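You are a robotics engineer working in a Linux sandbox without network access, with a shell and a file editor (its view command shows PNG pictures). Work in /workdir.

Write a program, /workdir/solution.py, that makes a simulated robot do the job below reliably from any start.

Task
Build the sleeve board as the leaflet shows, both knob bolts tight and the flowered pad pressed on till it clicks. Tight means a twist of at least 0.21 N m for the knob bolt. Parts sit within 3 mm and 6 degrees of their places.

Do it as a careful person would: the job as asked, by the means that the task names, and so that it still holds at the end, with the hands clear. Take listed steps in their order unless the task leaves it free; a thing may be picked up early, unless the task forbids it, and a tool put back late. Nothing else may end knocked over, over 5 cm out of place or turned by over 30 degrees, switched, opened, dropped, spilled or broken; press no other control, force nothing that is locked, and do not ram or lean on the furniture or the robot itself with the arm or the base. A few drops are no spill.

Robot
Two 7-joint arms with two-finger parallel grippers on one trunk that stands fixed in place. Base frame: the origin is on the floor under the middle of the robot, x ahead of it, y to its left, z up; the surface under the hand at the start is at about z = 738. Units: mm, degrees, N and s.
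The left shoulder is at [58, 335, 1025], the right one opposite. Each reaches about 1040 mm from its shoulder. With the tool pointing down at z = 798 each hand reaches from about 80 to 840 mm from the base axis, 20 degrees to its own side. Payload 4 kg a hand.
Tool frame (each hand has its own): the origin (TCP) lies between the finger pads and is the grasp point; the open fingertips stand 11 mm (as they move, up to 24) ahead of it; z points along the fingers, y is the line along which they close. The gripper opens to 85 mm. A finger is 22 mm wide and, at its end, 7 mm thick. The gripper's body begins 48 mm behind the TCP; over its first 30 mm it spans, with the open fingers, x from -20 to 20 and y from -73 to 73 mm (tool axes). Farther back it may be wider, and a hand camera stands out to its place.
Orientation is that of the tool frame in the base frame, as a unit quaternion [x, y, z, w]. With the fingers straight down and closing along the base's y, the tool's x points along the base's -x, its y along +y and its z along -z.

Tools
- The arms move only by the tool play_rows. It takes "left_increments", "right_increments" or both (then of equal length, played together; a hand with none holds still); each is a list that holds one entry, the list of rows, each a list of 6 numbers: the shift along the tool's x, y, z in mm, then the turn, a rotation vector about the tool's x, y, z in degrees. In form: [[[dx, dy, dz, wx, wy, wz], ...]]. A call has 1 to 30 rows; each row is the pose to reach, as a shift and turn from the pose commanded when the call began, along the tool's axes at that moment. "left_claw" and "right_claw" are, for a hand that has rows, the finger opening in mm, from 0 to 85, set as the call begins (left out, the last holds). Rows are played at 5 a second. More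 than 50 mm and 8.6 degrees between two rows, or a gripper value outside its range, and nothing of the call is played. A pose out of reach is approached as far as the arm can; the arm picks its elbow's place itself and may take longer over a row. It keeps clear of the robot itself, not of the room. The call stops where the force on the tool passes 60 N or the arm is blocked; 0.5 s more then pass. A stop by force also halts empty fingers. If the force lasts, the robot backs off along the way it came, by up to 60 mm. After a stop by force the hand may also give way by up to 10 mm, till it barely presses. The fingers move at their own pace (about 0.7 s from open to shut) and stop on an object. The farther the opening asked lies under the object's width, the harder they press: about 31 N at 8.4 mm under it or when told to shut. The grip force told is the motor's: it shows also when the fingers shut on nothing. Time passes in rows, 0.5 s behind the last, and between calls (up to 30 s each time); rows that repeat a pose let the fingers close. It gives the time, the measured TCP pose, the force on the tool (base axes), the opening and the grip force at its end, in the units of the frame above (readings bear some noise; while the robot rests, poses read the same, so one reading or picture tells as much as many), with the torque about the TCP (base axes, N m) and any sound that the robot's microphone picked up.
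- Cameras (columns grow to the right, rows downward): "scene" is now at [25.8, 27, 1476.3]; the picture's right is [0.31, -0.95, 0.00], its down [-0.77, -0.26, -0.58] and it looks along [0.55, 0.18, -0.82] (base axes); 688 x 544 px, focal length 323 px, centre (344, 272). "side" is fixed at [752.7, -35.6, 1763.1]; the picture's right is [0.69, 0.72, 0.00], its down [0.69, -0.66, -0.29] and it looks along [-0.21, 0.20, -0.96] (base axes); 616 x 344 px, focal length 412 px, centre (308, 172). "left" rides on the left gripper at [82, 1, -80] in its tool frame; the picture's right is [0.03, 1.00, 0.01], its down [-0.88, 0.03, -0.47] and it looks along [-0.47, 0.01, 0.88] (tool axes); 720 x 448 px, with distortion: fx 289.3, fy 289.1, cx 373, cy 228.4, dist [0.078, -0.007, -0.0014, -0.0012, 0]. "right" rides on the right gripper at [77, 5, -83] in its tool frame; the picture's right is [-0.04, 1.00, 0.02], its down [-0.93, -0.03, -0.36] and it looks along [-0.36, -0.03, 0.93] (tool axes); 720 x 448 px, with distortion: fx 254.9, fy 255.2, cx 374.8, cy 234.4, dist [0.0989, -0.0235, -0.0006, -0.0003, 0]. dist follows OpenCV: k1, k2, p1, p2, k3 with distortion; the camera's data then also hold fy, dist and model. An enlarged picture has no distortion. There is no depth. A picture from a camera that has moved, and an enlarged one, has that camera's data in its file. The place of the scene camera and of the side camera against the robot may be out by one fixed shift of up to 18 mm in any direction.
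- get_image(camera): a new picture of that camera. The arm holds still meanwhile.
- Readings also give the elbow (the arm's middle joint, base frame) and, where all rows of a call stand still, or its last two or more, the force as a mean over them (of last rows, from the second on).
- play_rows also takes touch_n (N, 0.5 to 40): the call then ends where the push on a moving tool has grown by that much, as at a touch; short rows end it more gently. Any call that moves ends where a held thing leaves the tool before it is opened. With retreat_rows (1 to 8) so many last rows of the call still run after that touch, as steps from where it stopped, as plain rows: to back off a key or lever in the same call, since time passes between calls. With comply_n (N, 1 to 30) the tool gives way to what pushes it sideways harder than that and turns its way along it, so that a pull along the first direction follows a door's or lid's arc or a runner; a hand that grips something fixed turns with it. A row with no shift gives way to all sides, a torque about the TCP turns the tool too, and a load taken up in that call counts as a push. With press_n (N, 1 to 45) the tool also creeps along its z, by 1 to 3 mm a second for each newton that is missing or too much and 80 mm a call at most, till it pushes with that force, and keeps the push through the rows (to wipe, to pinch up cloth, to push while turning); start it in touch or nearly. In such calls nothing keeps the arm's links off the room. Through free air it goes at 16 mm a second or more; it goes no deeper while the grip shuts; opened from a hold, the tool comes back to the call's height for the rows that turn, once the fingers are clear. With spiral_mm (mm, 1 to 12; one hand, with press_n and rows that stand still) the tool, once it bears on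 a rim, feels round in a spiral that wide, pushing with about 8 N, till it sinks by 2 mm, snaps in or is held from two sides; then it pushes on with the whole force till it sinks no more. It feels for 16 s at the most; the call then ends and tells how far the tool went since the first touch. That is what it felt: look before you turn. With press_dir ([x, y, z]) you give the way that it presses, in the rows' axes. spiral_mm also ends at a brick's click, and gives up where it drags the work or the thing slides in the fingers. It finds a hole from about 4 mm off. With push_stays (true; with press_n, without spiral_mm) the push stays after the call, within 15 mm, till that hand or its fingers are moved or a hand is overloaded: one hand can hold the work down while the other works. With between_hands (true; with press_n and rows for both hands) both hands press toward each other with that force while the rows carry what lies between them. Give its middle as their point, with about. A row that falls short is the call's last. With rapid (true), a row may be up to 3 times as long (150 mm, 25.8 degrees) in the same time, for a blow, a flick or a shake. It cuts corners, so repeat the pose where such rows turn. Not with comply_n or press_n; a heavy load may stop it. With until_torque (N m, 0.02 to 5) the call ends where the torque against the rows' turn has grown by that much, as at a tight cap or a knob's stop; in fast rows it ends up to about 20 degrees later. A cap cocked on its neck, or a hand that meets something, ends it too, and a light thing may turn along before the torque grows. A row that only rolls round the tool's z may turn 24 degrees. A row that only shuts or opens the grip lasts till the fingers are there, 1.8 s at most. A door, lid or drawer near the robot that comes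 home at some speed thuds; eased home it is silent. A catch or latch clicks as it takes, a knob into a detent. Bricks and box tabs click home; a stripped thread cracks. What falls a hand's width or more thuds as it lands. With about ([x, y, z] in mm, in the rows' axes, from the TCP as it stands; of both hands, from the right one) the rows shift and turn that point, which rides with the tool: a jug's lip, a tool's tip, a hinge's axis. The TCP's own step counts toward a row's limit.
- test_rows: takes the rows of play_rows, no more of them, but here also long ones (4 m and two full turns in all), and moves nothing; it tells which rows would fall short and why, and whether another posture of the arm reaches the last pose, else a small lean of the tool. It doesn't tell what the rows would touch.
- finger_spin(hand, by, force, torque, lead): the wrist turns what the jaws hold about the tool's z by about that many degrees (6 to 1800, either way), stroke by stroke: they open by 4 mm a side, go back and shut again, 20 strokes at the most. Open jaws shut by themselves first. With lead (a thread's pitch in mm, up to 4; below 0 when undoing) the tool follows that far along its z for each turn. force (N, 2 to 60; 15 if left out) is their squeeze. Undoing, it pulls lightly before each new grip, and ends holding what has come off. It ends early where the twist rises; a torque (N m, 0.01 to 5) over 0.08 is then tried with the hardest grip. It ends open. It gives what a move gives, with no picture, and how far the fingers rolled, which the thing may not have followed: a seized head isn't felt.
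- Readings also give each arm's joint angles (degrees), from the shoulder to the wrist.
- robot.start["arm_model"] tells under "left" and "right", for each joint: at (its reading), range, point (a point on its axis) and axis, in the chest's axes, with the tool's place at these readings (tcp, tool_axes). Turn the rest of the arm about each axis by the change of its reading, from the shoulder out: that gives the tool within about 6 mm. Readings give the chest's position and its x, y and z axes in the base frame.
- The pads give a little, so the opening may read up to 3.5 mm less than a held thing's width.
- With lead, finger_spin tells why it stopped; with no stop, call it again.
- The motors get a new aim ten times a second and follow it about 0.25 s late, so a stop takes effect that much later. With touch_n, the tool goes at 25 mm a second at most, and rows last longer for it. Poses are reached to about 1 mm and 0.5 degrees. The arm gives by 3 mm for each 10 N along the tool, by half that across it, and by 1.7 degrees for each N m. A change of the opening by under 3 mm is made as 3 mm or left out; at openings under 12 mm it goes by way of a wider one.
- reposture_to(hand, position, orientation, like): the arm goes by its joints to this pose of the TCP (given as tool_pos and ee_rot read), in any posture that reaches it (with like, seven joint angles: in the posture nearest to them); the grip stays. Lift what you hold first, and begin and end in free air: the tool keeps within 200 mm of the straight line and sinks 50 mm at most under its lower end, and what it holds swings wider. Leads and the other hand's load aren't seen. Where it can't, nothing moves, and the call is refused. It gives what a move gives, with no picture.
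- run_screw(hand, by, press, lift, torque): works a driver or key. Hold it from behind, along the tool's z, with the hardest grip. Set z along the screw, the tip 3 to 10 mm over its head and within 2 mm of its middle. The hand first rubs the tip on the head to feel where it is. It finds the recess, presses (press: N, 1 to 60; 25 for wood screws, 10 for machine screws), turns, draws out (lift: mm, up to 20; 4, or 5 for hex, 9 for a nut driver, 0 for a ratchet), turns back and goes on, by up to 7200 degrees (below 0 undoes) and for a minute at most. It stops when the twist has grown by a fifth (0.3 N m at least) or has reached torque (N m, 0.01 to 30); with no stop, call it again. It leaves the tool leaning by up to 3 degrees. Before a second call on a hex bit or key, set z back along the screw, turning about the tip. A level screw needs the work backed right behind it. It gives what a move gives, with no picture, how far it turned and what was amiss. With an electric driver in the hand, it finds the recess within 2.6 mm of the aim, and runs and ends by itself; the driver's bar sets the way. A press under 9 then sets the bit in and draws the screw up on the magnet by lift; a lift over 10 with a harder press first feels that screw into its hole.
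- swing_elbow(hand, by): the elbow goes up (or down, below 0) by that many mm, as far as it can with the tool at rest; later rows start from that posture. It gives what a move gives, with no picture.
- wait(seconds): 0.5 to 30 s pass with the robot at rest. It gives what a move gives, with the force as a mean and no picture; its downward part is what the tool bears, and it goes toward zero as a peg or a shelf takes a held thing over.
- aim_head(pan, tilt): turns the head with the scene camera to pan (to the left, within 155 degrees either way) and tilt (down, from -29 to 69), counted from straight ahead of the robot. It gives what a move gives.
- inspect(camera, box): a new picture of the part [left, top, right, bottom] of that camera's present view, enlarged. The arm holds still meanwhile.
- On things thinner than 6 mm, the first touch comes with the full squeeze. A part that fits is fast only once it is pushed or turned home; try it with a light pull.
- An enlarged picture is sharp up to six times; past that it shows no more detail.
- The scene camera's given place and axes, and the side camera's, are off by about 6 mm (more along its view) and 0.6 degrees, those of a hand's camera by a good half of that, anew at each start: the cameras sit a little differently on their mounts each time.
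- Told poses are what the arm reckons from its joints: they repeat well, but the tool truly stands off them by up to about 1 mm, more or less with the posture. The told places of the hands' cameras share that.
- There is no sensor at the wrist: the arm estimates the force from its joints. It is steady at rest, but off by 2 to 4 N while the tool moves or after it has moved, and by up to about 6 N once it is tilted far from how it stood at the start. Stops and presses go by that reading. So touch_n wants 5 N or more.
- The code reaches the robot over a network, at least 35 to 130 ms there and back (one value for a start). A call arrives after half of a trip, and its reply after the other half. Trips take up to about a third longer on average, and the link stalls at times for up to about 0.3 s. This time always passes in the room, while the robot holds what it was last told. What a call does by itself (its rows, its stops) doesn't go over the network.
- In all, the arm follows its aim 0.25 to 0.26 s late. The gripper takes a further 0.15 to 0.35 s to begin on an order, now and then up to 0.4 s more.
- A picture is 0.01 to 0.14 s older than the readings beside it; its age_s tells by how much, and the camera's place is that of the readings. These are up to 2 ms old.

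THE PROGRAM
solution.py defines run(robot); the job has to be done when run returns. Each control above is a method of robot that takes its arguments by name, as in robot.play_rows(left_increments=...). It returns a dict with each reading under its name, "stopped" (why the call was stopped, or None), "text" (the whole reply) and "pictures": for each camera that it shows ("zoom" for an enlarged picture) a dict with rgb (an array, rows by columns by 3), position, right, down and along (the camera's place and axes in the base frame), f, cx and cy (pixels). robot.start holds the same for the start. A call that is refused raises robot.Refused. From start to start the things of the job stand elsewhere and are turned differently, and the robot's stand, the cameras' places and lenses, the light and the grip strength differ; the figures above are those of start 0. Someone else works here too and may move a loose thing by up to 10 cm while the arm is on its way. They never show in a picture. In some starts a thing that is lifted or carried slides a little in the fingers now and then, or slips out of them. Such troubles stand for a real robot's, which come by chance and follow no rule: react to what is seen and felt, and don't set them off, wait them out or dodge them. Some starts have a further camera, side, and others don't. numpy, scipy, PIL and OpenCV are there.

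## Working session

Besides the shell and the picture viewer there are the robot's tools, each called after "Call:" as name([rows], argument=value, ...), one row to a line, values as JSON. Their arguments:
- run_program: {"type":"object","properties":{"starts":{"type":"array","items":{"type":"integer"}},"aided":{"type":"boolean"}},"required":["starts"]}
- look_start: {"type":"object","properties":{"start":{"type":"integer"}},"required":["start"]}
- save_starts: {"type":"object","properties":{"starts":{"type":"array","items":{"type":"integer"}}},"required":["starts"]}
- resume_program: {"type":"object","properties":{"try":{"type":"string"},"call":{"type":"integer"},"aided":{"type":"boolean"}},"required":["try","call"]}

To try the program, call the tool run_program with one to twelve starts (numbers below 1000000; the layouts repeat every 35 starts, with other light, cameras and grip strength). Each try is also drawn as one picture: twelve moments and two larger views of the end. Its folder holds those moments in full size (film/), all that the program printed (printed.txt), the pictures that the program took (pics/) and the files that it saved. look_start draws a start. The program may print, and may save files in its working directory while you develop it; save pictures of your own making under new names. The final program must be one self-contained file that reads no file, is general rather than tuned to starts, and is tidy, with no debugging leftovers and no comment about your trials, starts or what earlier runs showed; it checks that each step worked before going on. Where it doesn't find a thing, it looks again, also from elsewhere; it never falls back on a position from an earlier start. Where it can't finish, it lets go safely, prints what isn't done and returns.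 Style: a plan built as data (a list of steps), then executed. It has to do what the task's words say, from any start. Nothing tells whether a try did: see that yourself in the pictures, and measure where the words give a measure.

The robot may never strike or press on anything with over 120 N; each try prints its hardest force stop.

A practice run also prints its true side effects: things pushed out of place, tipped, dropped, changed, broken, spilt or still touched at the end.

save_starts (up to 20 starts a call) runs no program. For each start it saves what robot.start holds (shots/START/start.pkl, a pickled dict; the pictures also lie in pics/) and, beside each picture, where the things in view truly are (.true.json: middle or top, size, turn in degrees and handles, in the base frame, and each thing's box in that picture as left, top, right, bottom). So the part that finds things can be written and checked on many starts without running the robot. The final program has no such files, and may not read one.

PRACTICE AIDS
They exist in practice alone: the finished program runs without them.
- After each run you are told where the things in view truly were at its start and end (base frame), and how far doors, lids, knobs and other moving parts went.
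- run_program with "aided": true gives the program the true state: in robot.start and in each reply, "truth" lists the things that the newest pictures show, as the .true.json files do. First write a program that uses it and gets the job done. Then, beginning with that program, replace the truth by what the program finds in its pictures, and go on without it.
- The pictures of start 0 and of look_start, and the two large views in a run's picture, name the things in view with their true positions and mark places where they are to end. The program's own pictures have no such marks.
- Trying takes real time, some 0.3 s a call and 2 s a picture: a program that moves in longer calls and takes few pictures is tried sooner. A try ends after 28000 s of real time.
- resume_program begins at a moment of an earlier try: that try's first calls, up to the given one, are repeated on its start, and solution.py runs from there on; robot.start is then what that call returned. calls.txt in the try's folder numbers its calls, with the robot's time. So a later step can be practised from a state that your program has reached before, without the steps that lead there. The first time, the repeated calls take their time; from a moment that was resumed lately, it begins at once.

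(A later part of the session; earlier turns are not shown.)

View /tmp/o.png

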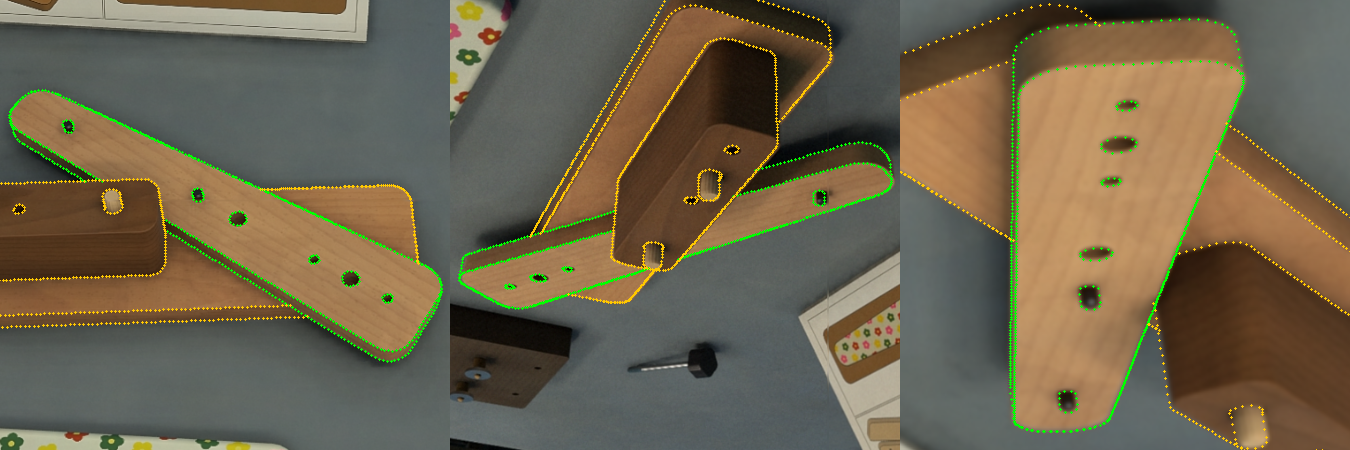

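```bash
cd /workdir && wc -l src/*.py && cat src/70_survey.py
```

```text
   109 src/10_math.py
   207 src/20_shapes.py
   250 src/30_fit.py
   286 src/40_robot.py
   114 src/50_bench.py
   193 src/60_grasp.py
   320 src/70_survey.py
   221 src/72_calibrate.py
   122 src/78_measure.py
   134 src/80_handling.py
   339 src/90_job.py
  2295 total


# ---------------------------------------------------------------- finding the table and the parts

LARGE = ("board", "plank", "riser", "stand", "pad")
KIT = {**dict.fromkeys(LARGE, 1), "washer": 2, "dowel": 4, "bolt": 2}
AREA = (200, 1020), (-620, 700)     # in which things are sought

# Which pixels may show a kind of thing, by brightness, redness and greenness against the table.
LOOKS = {
    "table": lambda light, red, green: (np.abs(light + 0.1) < 0.3) & (np.abs(red) < 0.09) & (np.abs(green) < 0.05),
    "leaflet": lambda light, red, green: (light > 0.2) & (np.abs(red - 0.12) < 0.16),
    "plank": lambda light, red, green: (light > -0.2) & (red > 0.3),
    "board": lambda light, red, green: (light > -0.25) & (red > 0.3),
    "riser": lambda light, red, green: (light < 0.1) & (red > 0.25),
    "stand": lambda light, red, green: (light < 0) & (red > 0.1),
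    "pad": lambda light, red, green: (light > 0.2) | (red > 0.2) | (green > 0.12),
    "dowel": lambda light, red, green: red > 0.22,
    "washer": lambda light, red, green: (red < 0.12) & (green < 0.15) & (light > -0.45),
    "bolt": lambda light, red, green: (light < -0.35) & (red < 0.22),
}

# The round parts as cylinders (radius, from, to) on their axis; the first one has the colour above.
CYLINDERS = {"dowel": [(5.9, 0, DOWEL_H)], "washer": [(12, 0, WASHER_H)],
             "bolt": [(KNOB_R - 1, SHAFT_L, SHAFT_L + KNOB_H), (2.85, 0, SHAFT_L - 10)]}

# How they are sought: the step between places, the tilts of the axis, the step between its headings.
ATTITUDES = {"dowel": (3, (0, 45, 68, 90), 24), "washer": (2.5, [0], 360), "bolt": (4, range(58, 123, 8), 5)}
SURE = {"dowel": 0.6, "washer": 0.72, "bolt": 0.57}     # scores that need no closer look


def raster(step, z):
    xs, ys = (np.arange(low, high, step) for low, high in AREA)
    return np.dstack([*np.meshgrid(xs, ys, indexing="ij"), np.full((len(xs), len(ys)), z)])


def looks_like(kind, view, points):
    """For each point, whether the picture has the colour of that kind of thing there."""
    return LOOKS[kind](*np.moveaxis(sample(view.colour, view.project(points)) - view.table_colour, -1, 0))


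def morph(mask, operation, size):
    return cv2.morphologyEx(mask.astype(np.uint8), operation, cv2.getStructuringElement(cv2.MORPH_ELLIPSE, (size, size)))


def largest_patch(mask):
    labels = cv2.connectedComponents(morph(mask, cv2.MORPH_OPEN, 5))[1]
    return labels == 1 + np.bincount(labels.ravel(), minlength=2)[1:].argmax()


def find_table(bench, view):
    view.learn_table_colour(box(range(380, 800, 25), range(-350, 450, 25), [bench.level]))
    spots = raster(3, bench.level)
    bare = looks_like("table", view, spots)
    light = sample(view.colour, view.project(spots))[..., 0]
    smooth = cv2.morphologyEx(light, cv2.MORPH_GRADIENT, np.ones((3, 3))) < 0.09
    top = largest_patch(morph(bare & smooth, cv2.MORPH_CLOSE, 2))
    if top.sum() < 10000:
        raise Trouble("the table is not in view")
    bench.edges = ConvexHull(spots[top][:, :2]).equations


def find_leaflet(bench, view):
    """The leaflet leans back from its lower edge; all the room behind that is kept clear of."""
    spots = raster(3, bench.level) + 150 * X
    white = looks_like("leaflet", view, spots) & (bench.inland(spots) > 0)
    white[white] = view.shows(spots[white], bench.things)
    sheet = spots[largest_patch(morph(white, cv2.MORPH_CLOSE, 3))]
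    if len(sheet) < 500:
        return
    hull = ConvexHull(sheet[:, :2])
    lengths = norm(np.diff(sheet[hull.simplices], axis=1))[:, 0]
    frame = flat(0, 0, bench.level, heading(-hull.equations[(lengths * -hull.equations[:, 0] ** 5).argmax()]))
    local = apply(inverse(frame), sheet)
    front = local[:, 0].min()
    foot = local[local[:, 0] < front + 25, 1]
    sides = foot.min() - 5, foot.max() + 5
    corners = np.vstack([box((front - 3, front + 220), sides, [0]), box((front + 130, front + 220), sides, [295])])
    bench.things.append(Thing("leaflet", Shape([Solid(corners, False)]), frame))


def take_peak(places, scores, radius):
    """The index of the best score; the scores round that place are struck out."""
    best = scores.argmax()
    scores[norm(places - places[best]) < radius] = -1
    return best


def flat_guesses(bench, kind, view, others, height=0.0):
    """Level poses at that height, in which the upper outline of a large part lies on edges round its colour."""
    shape = SHAPES[kind]
    corners = shape.solids[0].corners
    top = corners[:, 2].max() * (0.6 if kind == "pad" else 1)
    rim = at_height(corners[ConvexHull(corners[:, :2]).vertices, :2] - shape.centre[:2], 0) * bench.scale
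    spots = raster(5, bench.level + height + top * bench.scale)
    coloured = morph(looks_like(kind, view, spots), cv2.MORPH_CLOSE, 7)
    spots = spots[cv2.distanceTransform(coloured, cv2.DIST_L2, 3) * 5 > 0.55 * rim[:, 1].max()]
    spots = spots[(bench.inland(spots) > 0) & view.shows(spots - Z * top / 2, others)]
    points, tangents = along_loop(rim, 10, 44)
    turns = np.array([rot(Z * yaw).T for yaw in range(0, 360, 3)])
    scores = np.zeros((len(spots), len(turns)))
    for first in range(0, len(spots), 40):
        some = slice(first, first + 40)
        scores[some] = view.agreement(spots[some, None, None] + points @ turns, tangents @ turns,
                                      3.5 / view.pixel_size(spots[first])).mean(-1)
    best_scores = scores.max(1)
    for _ in range(min(3, len(spots))):
        i = take_peak(spots, best_scores, 30)
        origin = pose(turns[scores[i].argmax()].T, spots[i]) @ pose(p=-np.r_[shape.centre[:2], top] * bench.scale)
        yield [turned(origin, Z * yaw, spots[i]) for yaw in range(0, 360, 90 if kind == "stand" else 180)]


def find_flat(bench, kind, views, unsized=False):
    """Adds a large part that lies on the table to the bench's things, if the views show it."""
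    best, best_quality = None, 0.6
    for view, poses in ((view, poses) for view in views for poses in flat_guesses(bench, kind, view, bench.things)):
        for guess in poses:
            thing = Thing(kind, SHAPES[kind], guess, bench.scale)
            if unsized:
                thing = register(thing, view, 12, bench.things)
            else:
                search(thing, [view], 8, 3, bench.things)
                fit([Body([thing], (5, 5, 0.1), (0.1, 0.1, 2))], [view], bench.things, (3, 2, 1, 0.5), slack=0)
            quality = match(thing, [view], bench.things)
            if quality > best_quality:
                best, best_quality = thing, quality
        if best_quality > 0.78:
            break
    bench.things += [best] * bool(best)


def tip_to_match(thing, views, others):
    """Finds how a large part is tilted: its ends slide along the first view's sight, and it rolls."""
    for step in (8, 4, 2):
        ends = thing.point([thing.shape.centre + X * way * thing.shape.radius for way in (-1, 1)])
        sights, poses = unit(ends - views[0].eye), []
        for depths in itertools.product(spread(4 * step, step), repeat=2):
            a, b = ends + sights * np.array(depths)[:, None]
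            tipped = shifted(turned(thing.pose, swing(ends[1] - ends[0], b - a), thing.centre), (a + b) / 2 - thing.centre)
            poses += [turned(tipped, unit(b - a) * roll, (a + b) / 2) for roll in spread(3 * step, step)]
        best_pose(thing, views, poses, 0.7 * step, others)
        search(thing, views, 2 * step, step / 2, others, thing.pose[:3, :3].T)
    fit([Body([thing], (4, 4, 4), (4, 4, 2))], views, others, (3, 2, 1.5, 1, 0.5), slack=0)


def find_raised(bench, kind, views):
    """Adds a large part that has come to rest on other things, if the views show it."""
    best, best_quality = None, 0.55
    for height in (15, 50, 90):
        for poses in itertools.islice(flat_guesses(bench, kind, views[0], bench.things, height), 2):
            for thing in (Thing(kind, SHAPES[kind], guess, bench.scale) for guess in poses):
                tip_to_match(thing, views, bench.things)
                quality = match(thing, views, bench.things)
                if quality > best_quality and bench.room(thing.point(thing.shape.cloud)) > -7:
                    best, best_quality = thing, quality
    bench.things += [best] * bool(best)


def relief(bench):
    """A function that gives the height of the table, or of the large part on it, under points."""
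    corner = np.array(AREA)[:, 0]
    tops = np.zeros(np.ptp(AREA, axis=1)[::-1], np.float32)
    solids = [thing.point(solid.corners) for thing in bench.things if thing.kind in LARGE for solid in thing.shape.solids]
    for corners in sorted(solids, key=lambda corners: corners[:, 2].max()):
        footprint = cv2.convexHull((corners[:, :2] - corner).round().astype(np.int32))
        cv2.fillConvexPoly(tops, footprint, corners[:, 2].max() - bench.level)
    return lambda points: bench.level + sample(tops, points[..., :2] - corner)[..., 0]


class RodSearch:
    """Seeks round parts of one kind, resting in any way on the table or on a large part.

    A guess is the centre of the part's first cylinder and the direction of its axis.
    """

    def __init__(self, bench, kind, views, held=False):
        self.bench, self.kind, self.views, self.held = bench, kind, views, held
        self.ground = relief(bench)
        self.middle = np.mean(CYLINDERS[kind][0][1:]) * bench.scale
        self.cylinders = np.array(CYLINDERS[kind]) * bench.scale - (0, self.middle, self.middle)
        self.radius = self.cylinders[0, 0]
        outline = []
        for r, start, end in self.cylinders:
            outline += [((0, y, z), Z) for y in (-r, r) for z in np.linspace(start, end, int((end - start) / 9) + 3)[1:-1]]
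            outline += [(r * towards(angle) + Z * (end if abs(angle) < 90 else start), towards(angle + 90))
                        for angle in (-50, -17, 17, 50, 130, 163, 197, 230) if r > 4]
        self.points, self.tangents = np.array(outline).transpose(1, 0, 2)

    def coloured(self, view, centres, radii=0.5):
        """The share of the picture round each centre that has the part's colour."""
        if view.table_colour is None:
            return np.ones(len(centres))
        probes = radii * self.radius * unit(box((-1, 1), (-1, 1), [0])) @ view.pose[:3, :3].T
        return looks_like(self.kind, view, centres[:, None] + probes).mean(1)

    def scores(self, centres, axes, tolerance, others):
        """From 0 to 1 for each guess: how well its visible outline lies on edges round the right colour."""
        total, count = np.zeros((2, len(centres)))
        for view in self.views:
            sight = unit(centres - view.eye)
            across = unit(np.cross(axes, sight))
            frames = np.stack([np.cross(axes, across) * np.sign((axes * sight).sum(1))[:, None], across, axes], axis=1)
            points = centres[:, None] + self.points @ frames
            shown = central = view.shows(centres, others)[:, None] * np.ones(len(self.points))
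            if len(centres) < 500:
                shown = view.shows(points.reshape(-1, 3) + 1.5 * Z, others).reshape(shown.shape)
            agreement = view.agreement(points, self.tangents @ frames, tolerance / view.pixel_size(centres.mean(0)))
            total += (shown * (agreement - 0.3 * central * (1 - self.coloured(view, centres))[:, None])).mean(1)
            count += shown.mean(1)
        return total / np.hypot(count, 0.8)

    def resting_heights(self, centres, axes):
        """For each guess, the height of its centre at which it touches what is under it."""
        down = unit(axes * axes[:, 2:] - Z)
        underside = [(z, r) for r, start, end in self.cylinders for z in np.linspace(start, end, int((end - start) / 8) + 2)]
        offsets = (z * axes + r * down for z, r in [(self.cylinders[0, 1], 0), *underside])
        return np.max([self.ground(centres + offset) - offset[:, 2] for offset in offsets], axis=0)

    def guesses(self):
        step, tilts, turn = ATTITUDES[self.kind]
        directions = [rot(Z * yaw) @ rot(Y * tilt) @ Z for tilt in tilts for yaw in range(0, 360, turn if tilt else 360)]
        spots = raster(step, 0).reshape(-1, 3)
        spots = spots[self.bench.inland(spots) > 5]
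        spots[:, 2] = self.ground(spots) + (1 if self.kind == "washer" else 14)
        for leaflet in self.bench.loose("leaflet"):
            spots = spots[leaflet.distance(spots) > 12]
        votes, count = np.zeros((2, len(spots)))
        for view in self.views:
            size = int(2.6 * self.radius / view.pixel_size(spots.mean(0))) + 8
            busy = sample(cv2.blur(np.float32(norm(view.directions) > 0.4), (size, size)), view.project(spots))[:, 0]
            shown = view.shows(spots, self.bench.things)
            votes += shown * np.tanh(busy / 0.1) * self.coloured(view, spots) * (1 - 0.4 * self.coloured(view, spots, 1.7))
            count += shown
        votes /= np.hypot(count, 1.5)
        spots = spots[np.argsort(-votes)[:min(160000 // len(directions), (votes > 0.15).sum() + 1)]]
        centres, axes = np.repeat(spots, len(directions), axis=0), np.tile(directions, (len(spots), 1))
        centres[:, 2] = self.resting_heights(centres, axes)
        return centres, axes, 0.6 * step

    def refine(self, centre, axis, others, reaches=(2.5, 1.8, 1.2, 0.8)):
        """The part that fits best near a guess, and its score."""
        chance = np.random.default_rng(0)
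        for reach in reaches:
            moves = chance.normal(0, reach, (2, 300, 3)) * np.linspace(0, 1.3, 300)[:, None]
            tries = centre + moves[0], unit(axis + moves[1] / np.sqrt(20 * np.abs(self.cylinders).max()))
            scores = self.scores(*tries, 0.6 * reach, others)
            if not self.held:
                gaps = tries[0][:, 2] - self.resting_heights(*tries)
                scores -= 0.04 * np.maximum(-gaps - 1.5, 0) + 0.015 * np.clip(gaps - 3, 0, 12)
            centre, axis = (values[scores.argmax()] for values in tries)
        placed = pose(rot(swing(Z, axis)), centre - axis * self.middle)
        thing = Thing(self.kind, SHAPES[self.kind], placed, self.bench.scale)
        overlap = max([3, *(-other.distance(thing.point(thing.shape.cloud)).min() for other in others)]) - 3
        twin = any(other.kind == self.kind and norm(other.centre - thing.centre) < 1.5 * self.radius for other in others)
        return thing, scores.max() - 0.1 * overlap - twin - thing.tilt / 300 * (self.kind == "washer")

    def __iter__(self):
        """Yields likely parts with their scores, the surest first."""
        centres, axes, tolerance = self.guesses()
        things = self.bench.things
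        scores = np.concatenate([self.scores(centres[i:i + 4000], axes[i:i + 4000], tolerance, things)
                                 for i in range(0, len(centres), 4000)])
        peaks = np.unique([take_peak(centres, scores, 0.7 * self.radius) for _ in range(200)])
        while len(peaks):
            scores, found = self.scores(centres[peaks], axes[peaks], tolerance, things), []
            for enough in SURE[self.kind] + np.repeat((0.1, -0.1), (6, 10)):
                i = peaks[take_peak(centres[peaks], scores, self.radius)]
                found.append((*self.refine(centres[i], axes[i], things), i))
                if max(score for _, score, _ in found) > enough:
                    break
            thing, score, i = max(found, key=lambda entry: entry[1])
            if score < 0.3:
                return
            peaks = peaks[norm(centres[peaks] - centres[i]) > 1.5 * self.radius]
            yield thing, score


def settle(bench, thing):
    """Sets a round part squarely on level ground, if it nearly rests so; True then."""
    ends = np.array([(0, 0, 0), Z * thing.shape.high[2]])
    ground = relief(bench)(thing.point(ends)[:, None] + at_height(circle(0, 0, 2, 6), 0)).max(1)
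    level = laid_level(thing, ground[0])
    off = np.abs(level.point(ends) - thing.point(ends))[:, 2].max()
    nearly = off < 5.5 and np.ptp(ground) < 1 if thing.lies else off < 3.5
    if nearly:
        thing.pose = level.pose
    return nearly


def lacking(bench):
    return [kind for kind, count in KIT.items() if sum(thing.kind == kind for thing in bench.things) < count]


def take_stock(bench, views, trusting=True):
    """Adds the lacking things that the views clearly show; returns the doubtful ones, the likeliest first."""
    spots = raster(20, bench.level)
    for view in views:
        view.learn_table_colour(spots[bench.inland(spots) > 10], bench.things)
    for find, kind in itertools.product((find_flat, find_raised), LARGE):
        if kind in lacking(bench):
            find(bench, kind, views)
    if trusting and not bench.loose("leaflet"):
        find_leaflet(bench, views[0])
    groups = [[thing] for thing in bench.loose(*LARGE)] + [bench.built]
    fit([Body(group, (1, 1, 0.1), (0, 0, 0.5)) for group in groups], views, bench.things, (4, 3, 2, 1, 0.5))
    for view, thing in itertools.product(views, bench.besides(*bench.loose("leaflet"))):
        view.discount(thing, bench.things)
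    doubts = {}
    for kind in (kind for kind in lacking(bench) if kind not in LARGE):
        for thing, score in itertools.islice(RodSearch(bench, kind, views), KIT[kind] + 2):
            if score < SURE[kind] or not trusting or any(norm(thing.centre - spot) < 25 for spot in bench.mistaken):
                doubts[thing] = SURE[kind] - score
                continue
            settle(bench, thing)
            bench.things.append(thing)
            for view in views:
                view.discount(thing, bench.things)
            if kind not in lacking(bench):
                break
    return sorted(doubts, key=doubts.get)
```

```bash
cd /workdir && cat src/72_calibrate.py src/78_measure.py
```

```text
# ---------------------------------------------------------------- looking about

def looking_at(arm, point, yaw, pitch, distance, aside=0):
    """The tool pose that has the point so far ahead of the hand's camera, and so far to its right."""
    R = downward(yaw) @ rot(Y * pitch)
    return pose(R, point - R @ apply(arm.camera.seat, (aside, 0, distance)))


def lookout(bench, arm, point, turn, pitch, distance, aside):
    """A free pose like the one asked for, from which the hand looks down on the point, or None."""
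    yaw = heading(point - arm.shoulder) + turn * arm.side
    for more_pitch, way in itertools.product((0, -20, 20), (1, -1)):
        tool = arm.within_reach(looking_at(arm, point, yaw, pitch + more_pitch, distance, way * aside), 705)
        x, y, z = apply(inverse(tool @ arm.camera.seat), point)
        in_view = abs(x) < 0.8 * z and -0.5 * z < y < 0.2 * z
        if in_view and np.isfinite(arm.strain(tool[None])[0]) and bench.hand_room(arm, tool, 85) > 45:
            return tool
    return None


def go_looking(bench, arm, point, view_from):
    """Takes the hand to a lookout; False if there is none, or no way to it."""
    tool = lookout(bench, arm, point, *view_from)
    way = tool is not None and bench.way_to(arm, tool, 85)
    return bool(way) and not arm.play(way, 85)


def watch_from_aside(bench, arm, point):
    """Brings the hand's camera near the point, to look across the sight of the other one, if it can."""
    busy = bench.rig.other(arm)
    body, sight = busy.body(), unit(point - busy.camera.pose[:3, 3])
    tools = np.array([looking_at(arm, point, *view_from)
                      for view_from in itertools.product(range(0, 360, 15), (-40, -25, -10), (260, 330, 400))])
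    eyes = (tools @ arm.camera.seat)[:, :3, 3]
    wrists = arm.to_wrist(tools) + arm.shoulder - busy.to_wrist(busy.tool) - busy.shoulder
    costs = arm.strain(tools) + 2 * (unit(point - eyes) @ sight) ** 2 + norm(point - eyes) / 400
    costs[wrists[:, 1] * arm.side < 220] = np.inf
    for i in costs.argsort()[:np.isfinite(costs).sum()]:
        hidden = any(thing.hides(eyes[i], point[None], 1)[0] for thing in (body, *bench.loose("leaflet")))
        hand = apply(tools[i], arm.outside(85)[0][::5])
        if not hidden and body.distance(hand).min() > 80 and bench.hand_room(arm, tools[i], 85) > 50:
            way = bench.way_to(arm, tools[i], 85)
            if way:
                arm.play(way, 85)
                return


def views_of(bench, points, margin):
    """Enlarged pictures of the points from every camera that has a free sight of some of them."""
    points = np.atleast_2d(points)
    cameras = (bench.rig.head, *(arm.camera for arm in bench.rig.arms))
    return [camera.look(points, margin) for camera in cameras if camera.sees(points)]


def overview(bench, with_hands=True):
    """Sharp views of the whole table, with the arms out of the way."""
    rig = bench.rig
    for arm in rig.arms:
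        bench.rest(arm)
    find_table(bench, rig.head.look())
    spots = raster(30, bench.level)
    table = spots[bench.inland(spots) > 0]
    views = [rig.head.mosaic(table)]
    find_table(bench, views[0])
    for arm in rig.arms if with_hands else ():
        arm.set_fingers(85)
        views.append(arm.camera.mosaic(box((260, 900), (-520 * arm.side, 420 * arm.side), [bench.level]), (2, 2)))
    return views


def closer_looks(bench, point, distance):
    """Takes the nearer hand's camera to two sides of a point, and yields it there."""
    arm = bench.rig.nearest(point)
    bench.rest(bench.rig.other(arm))
    for turns in ((-35, -10, -70), (35, 10, 70)):
        if any(go_looking(bench, arm, point, (turn, 35, distance, -0.38 * distance * np.sign(turn))) for turn in turns):
            yield arm.camera


def resolve(bench, doubtful):
    """Looks at doubtful things from near by, and adds those that are really there."""
    for thing in doubtful:
        if thing.kind in lacking(bench):
            points = some_points(thing)
            views = [camera.look(points, 35) for camera in closer_looks(bench, thing.centre, 220)]
            if views and bench.rig.head.sees(points):
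                views.append(bench.rig.head.look(points, 35))
            if len(views) > 1 and locate(bench, thing, views) and bench.room(thing.centre[None], table=False) > -0.5:
                bench.things.append(thing)


def relocate_work(bench, view):
    """Finds the plank again with all that sits on it."""
    deck, others, before = bench.deck, bench.besides(*bench.built), bench.deck.pose
    best = 0, before
    for guess in itertools.chain([before], *flat_guesses(bench, deck.kind, view, others, before[2, 3] - bench.level)):
        if best[0] < 0.78 and guess[:3, 0] @ before[:3, 0] > 0:     # its two ends may look alike
            bench.move_work(deck, guess)
            copy = deck.at(guess)
            search(copy, [view], 8, 3, bench.besides(deck))
            bench.move_work(deck, copy.pose)
            fit([Body(bench.built, (5, 5, 0), (0, 0, 2))], [view], others, (3, 2, 1, 0.5), slack=0)
            quality = np.mean([match(part, [view], bench.things) for part in (bench.plank, deck)])
            best = max(best, (quality, deck.pose), key=lambda entry: entry[0])
    bench.move_work(deck, best[1])
    if best[0] < 0.5:
        raise Trouble("the plank is not to be seen")


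def survey(bench):
    """Finds all loose things anew, looking from nearer by for those that do not show at once."""
    views = overview(bench)
    raised = [thing for thing in bench.loose(*LARGE) if thing.pose[2, 3] > bench.level + 5]
    bench.things = bench.built + bench.loose("leaflet")
    bench.things += [thing for thing in raised if match(thing, views[:1], bench.things) > 0.6]
    relocate_work(bench, views[0])
    resolve(bench, take_stock(bench, views))
    for region in box((450, 720), (-330, -30, 270, 500), [bench.level]):
        if set(lacking(bench)) - {"stand"} and bench.inland(region) > -60:
            area = region + box((-150, 150), (-150, 150), [0])
            views = [camera.mosaic(area, (2, 2)) for camera in closer_looks(bench, region, 290)]
            resolve(bench, take_stock(bench, views, trusting=False)[:2] if views else [])


# ---------------------------------------------------------------- measuring the cameras' true places

CALIBRATION_VIEWS = ((-5, 25, 380, 0), (-100, 10, 220, 40), (-60, -15, 260, -110), (-30, 20, 230, 130),
                     (10, 25, 230, -130), (35, -10, 260, 110), (65, 25, 210, 0), (100, -5, 230, -40))


def calibrate_hand(bench, arm, sized):
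    """Looks at a part from several sides; that gives its place and the camera's seat, and also
    the kit's scale and the table's height, unless they are known (`sized`).

    Returns the part as first believed and as measured.
    """
    def lookouts(thing, spot):
        return sum(lookout(bench, arm, thing.point(spot), *view_from) is not None for view_from in CALIBRATION_VIEWS)

    spots = {"plank": (60, 0, PLANK_H), "stand": (0, 0, 30), "board": (60, 0, BOARD_H)}
    rough = max(bench.loose(*spots), key=lambda thing: lookouts(thing, spots[thing.kind]) + (thing.kind == "plank")
                - norm(thing.point(spots[thing.kind]) - arm.shoulder) / 200)
    thing, spot, others = rough.at(rough.pose), np.array(spots[rough.kind]), bench.besides(rough)
    arm.camera.correction = np.eye(4)
    sightings = {}
    for view_from in CALIBRATION_VIEWS:
        if go_looking(bench, arm, thing.point(spot), view_from):
            view = arm.camera.look(thing.point(spot), 100 if sightings else 190)
            copy = register(thing, view, 24 if sightings else 64, others * bool(sightings))
            if match(copy, [view]) > 0.6:
                thing = thing if sightings else copy
                sightings[view] = apply(inverse(view.pose), copy.point(spot)) / copy.scale
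    while True:
        if len(sightings) < 4:
            raise Trouble(f"the {arm.name} camera does not find the {thing.kind}")
        views = list(sightings)
        rows = np.vstack([np.c_[view.told[:3, :3], view.told[:3, :3] @ sightings[view], -np.eye(3)] for view in views])
        eyes = np.ravel([-view.told[:3, 3] for view in views])
        trust = np.array([0.15, 0.15, 0.15, 2000 * sized, 0, 0, 3 * sized])
        expected = 0, 0, 0, bench.scale, 0, 0, bench.level + spot[2] * bench.scale
        answer = np.linalg.lstsq(np.vstack([rows, np.diag(trust)]), np.r_[eyes, trust * expected], rcond=None)[0]
        misses = norm((rows @ answer - eyes).reshape(-1, 3))
        if misses.max() < 5:
            break
        del sightings[views[misses.argmax()]]
    thing.scale = answer[3]
    thing.pose = flat(*answer[4:], heading(thing.pose[:3, 0])) @ pose(p=-spot * thing.scale)
    for view in views:
        view.pose = view.told @ pose(p=answer[:3])
    fit([Body([thing], (5, 5, 0.2 if sized else 5), (0, 0, 1))], views, (), (3.5, 2.5, 1.5, 1, 0.6, 0.4, 0.3),
        scale=0.0005 if sized else 0.02, mount=(5, 0.4))
    if match(thing, views) < 0.6:
        raise Trouble(f"the pictures of the {thing.kind} disagree")
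    seats = [inverse(view.told) @ view.pose for view in views]
    arm.camera.correction = pose(rot(np.mean([rotvec(T) for T in seats], axis=0)), np.mean(seats, axis=0)[:3, 3])
    if not sized:
        bench.level, bench.scale = thing.pose[2, 3], thing.scale
    bench.rest(arm)
    return rough, thing


def calibrate_head(bench, view, measured):
    """Finds the scene camera's true place from the parts that the hands' cameras have measured."""
    rough, exact = next(iter(measured.items()))
    before, growth = inverse(flat(*rough.pose[:3, 3], heading(rough.pose[:3, 0]))), exact.scale / rough.scale

    def corrected(T):
        return exact.pose @ pose((before @ T)[:3, :3], (before @ T)[:3, 3] * growth)

    view.pose, bodies = corrected(view.pose), []
    for thing in bench.loose(*LARGE):
        T = measured[thing].pose if thing in measured else corrected(thing.pose)
        thing.pose, thing.scale = flat(*T[:2, 3], bench.level, heading(T[:3, 0])), bench.scale
        bodies.append(Body([thing], (0.05, 0.05, 0.05), (0, 0, 0.02)) if thing in measured
                      else Body([thing], (5, 5, 0.05), (0, 0, 1)))
    fit(bodies, [view], (), (5, 4, 3, 2, 1, 0.6, 0.4), mount=(10, 0.7))
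    if np.mean([match(thing, [view]) for thing in bench.loose(*LARGE)]) < 0.6:
        raise Trouble("the scene camera's picture disagrees with those of the hands")
    bench.rig.head.correction = inverse(view.told) @ view.pose


def get_bearings(bench):
    """Finds the table and the large parts, and measures them and the cameras against each other."""
    rig = bench.rig
    bench.things, bench.plank, rig.head.correction = [], None, np.eye(4)
    rig.face_table()
    view = overview(bench, with_hands=False)[0]
    for kind in LARGE:
        find_flat(bench, kind, [view], unsized=not bench.things)
        bench.scale = bench.things[0].scale if bench.things else bench.scale
    if not bench.loose("plank"):
        raise Trouble("the plank is not to be seen")
    find_leaflet(bench, view)
    first, measured = rig.nearest(bench.loose("plank")[0].point(X * 60)), {}
    for arm in (first, rig.other(first)):
        measured.setdefault(*calibrate_hand(bench, arm, sized=bool(measured)))
    calibrate_head(bench, view, measured)
    bench.things = bench.loose(*LARGE)
    bench.plank = bench.loose("plank")[0]


# ---------------------------------------------------------------- measuring from near by

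KNOB_TURNS = np.array([pose(rot(Z * angle)) for angle in range(0, 72, 12)])     # it has five lobes


def some_points(thing):
    return thing.point(thing.shape.cloud[::len(thing.shape.cloud) // 40 + 1])


def borne_out(bench, thing, views):
    return match(thing, views, bench.things) > (0.33 if thing.kind == "bolt" else 0.5)


def turn_knob_to_match(bench, bolt, views):
    bolt.pose = max(bolt.pose @ KNOB_TURNS, key=lambda T: match(bolt.at(T), views, bench.besides(bolt)))


def seek_rod(bench, thing, views, reaches, held=False):
    """Moves a round part to where it fits best near by, in any attitude."""
    rods, axis = RodSearch(bench, thing.kind, views, held), thing.pose[:3, 2]
    thing.pose = rods.refine(thing.pose[:3, 3] + axis * rods.middle, axis, bench.besides(thing), reaches)[0].pose
    if thing.kind == "bolt":
        turn_knob_to_match(bench, thing, views)


def locate(bench, thing, views):
    """Measures a loose thing anew near where it was last seen; False if it is not there."""
    if thing.shape.is_round:
        seek_rod(bench, thing, views, (5, 4, 3) * thing.lies + (2.5, 1.8, 1.2, 0.8))
    rolling = 20 * (thing.kind == "bolt")
    if settle(bench, thing) if thing.shape.is_round else thing.tilt < 1:
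        search(thing, views, 3 if thing.shape.is_round else 6, 6, bench.things)
        body = Body([thing], (4, 4, 0.1), (rolling * thing.lies, 0, 3), rot(Z * heading(thing.pose[:3, 2])))
    else:
        body = Body([thing], (3, 3, 3), (4, 4, 3 + rolling), thing.pose[:3, :3])
    fit([body], views, bench.things, (2.5, 1.5, 1, 0.6, 0.4))
    return borne_out(bench, thing, views)


def examine(bench, thing):
    believed = thing.centre
    if not locate(bench, thing, views_of(bench, some_points(thing), 30)):
        bench.mistaken.append(believed)
        raise Trouble(f"the {thing.kind} is not where it was seen")


def follow_work(bench, views):
    """Measures where the work stands now; it must be near where it was."""
    deck, others = bench.deck.at(bench.deck.pose), bench.besides(bench.deck)
    search(deck, views, 7, 2, others)
    if match(deck, views, others) > match(bench.deck, views, others) + 0.1:
        bench.move_work(bench.deck, deck.pose)
    fit([Body(bench.built, (3, 3, 0), (0, 0, 1))], views, bench.things, (3, 2, 1.2, 0.7))
    if not any(borne_out(bench, part, views) for part in (bench.deck, bench.plank)):
        raise Trouble("the work is not where it was seen")


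def fit_with_work(bench, body, views):
    """Fits a body together with the parts of the work, each of which has a little play."""
    parts = [Body([part], (0.4, 0.4, 0), (0, 0, 0.15 * (not part.shape.is_round)))
             for part in bench.built if part not in body.things]
    fit([body, *parts], views, bench.things, (2, 1.2, 0.8, 0.5, 0.3))


def measure_grip(bench, arm, point):
    """Sees how the held thing sits in the fingers, and where the work stands below it."""
    held, axes = arm.held, arm.tool[:3, :3]
    points = some_points(held)
    views = views_of(bench, np.vstack([points[norm((points - point)[:, :2]) < 130], point]), 35)
    follow_work(bench, views)
    pads = apply(arm.tool, Z * (fingertip(arm.opening) - 6))
    believed, results = held.pose, []
    for reach in (0, 4, 10):
        held.pose = believed
        if reach:
            search(held, views, reach, 2 * reach, bench.things, axes.T[[2, 0, 1]], pads)
        if held.kind == "bolt":
            seek_rod(bench, held, views, (2.5, 1.8, 1.2, 0.8)[3 * (not reach):], held=True)
        fit_with_work(bench, Body([held], (2, 0.5, 2), (1, 3, 1), axes, pads), views)
        results.append((match(held, views, bench.things), held.pose))
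        if results[-1][0] > 0.8:
            break
    held.pose = max(results, key=lambda result: result[0])[1]
    if not borne_out(bench, held, views):
        raise Trouble(f"the {held.kind} does not sit in the fingers as it should")
    arm.grip = inverse(arm.tool) @ held.pose


def measure_seated(bench, seat):
    """Measures a part on the work; True if it is in its seat, though perhaps not yet home."""
    part = bench.seated.pop(seat)
    try:
        heights = [bench.on_work(seat.x, z) for z in np.arange(seat.home, min(seat.mouth, seat.release + 7), 0.7)]
        poses = [spun(T, part.pose)[0] if part.shape.is_round else T for T in heights]
        part.pose = poses[len(poses) // 2]
        views = views_of(bench, some_points(part), 35)
        follow_work(bench, views)
        results = []
        for turn in KNOB_TURNS if part.kind == "bolt" else [np.eye(4)]:
            part.pose = poses[0] @ turn
            best_pose(part, views, poses @ turn, 1.0, bench.things)
            results.append((search(part, views, 4, 0, bench.things), part.pose))
        part.pose = max(results, key=lambda result: result[0])[1]
        play = 0.1 if part.kind == "washer" else 1.0
        fit_with_work(bench, Body([part], (1.5, 1.5, 2 * play), (play, play, 10 if part.kind == "bolt" else 1)), views)
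        miss = norm((part.pose - bench.on_work(seat.x, 0))[:2, 3])
        return borne_out(bench, part, views) and miss < (5 if part.kind in ("bolt", "pad") else 3) and part.tilt < 10
    finally:
        bench.seated[seat] = part


def confirm_seated(bench, seat):
    """Has a part that is not in its seat count as loose again."""
    point = bench.on_work(seat.x, seat.mouth)[:3, 3]
    for arm in bench.rig.arms:
        if apart(arm.tool, arm.watch) < 10:
            watch_from_aside(bench, arm, point)
    if not (measure_seated(bench, seat) or measure_seated(bench, seat)):
        del bench.seated[seat]
        raise Trouble(f"the {seat.kind} is not in its place")
```

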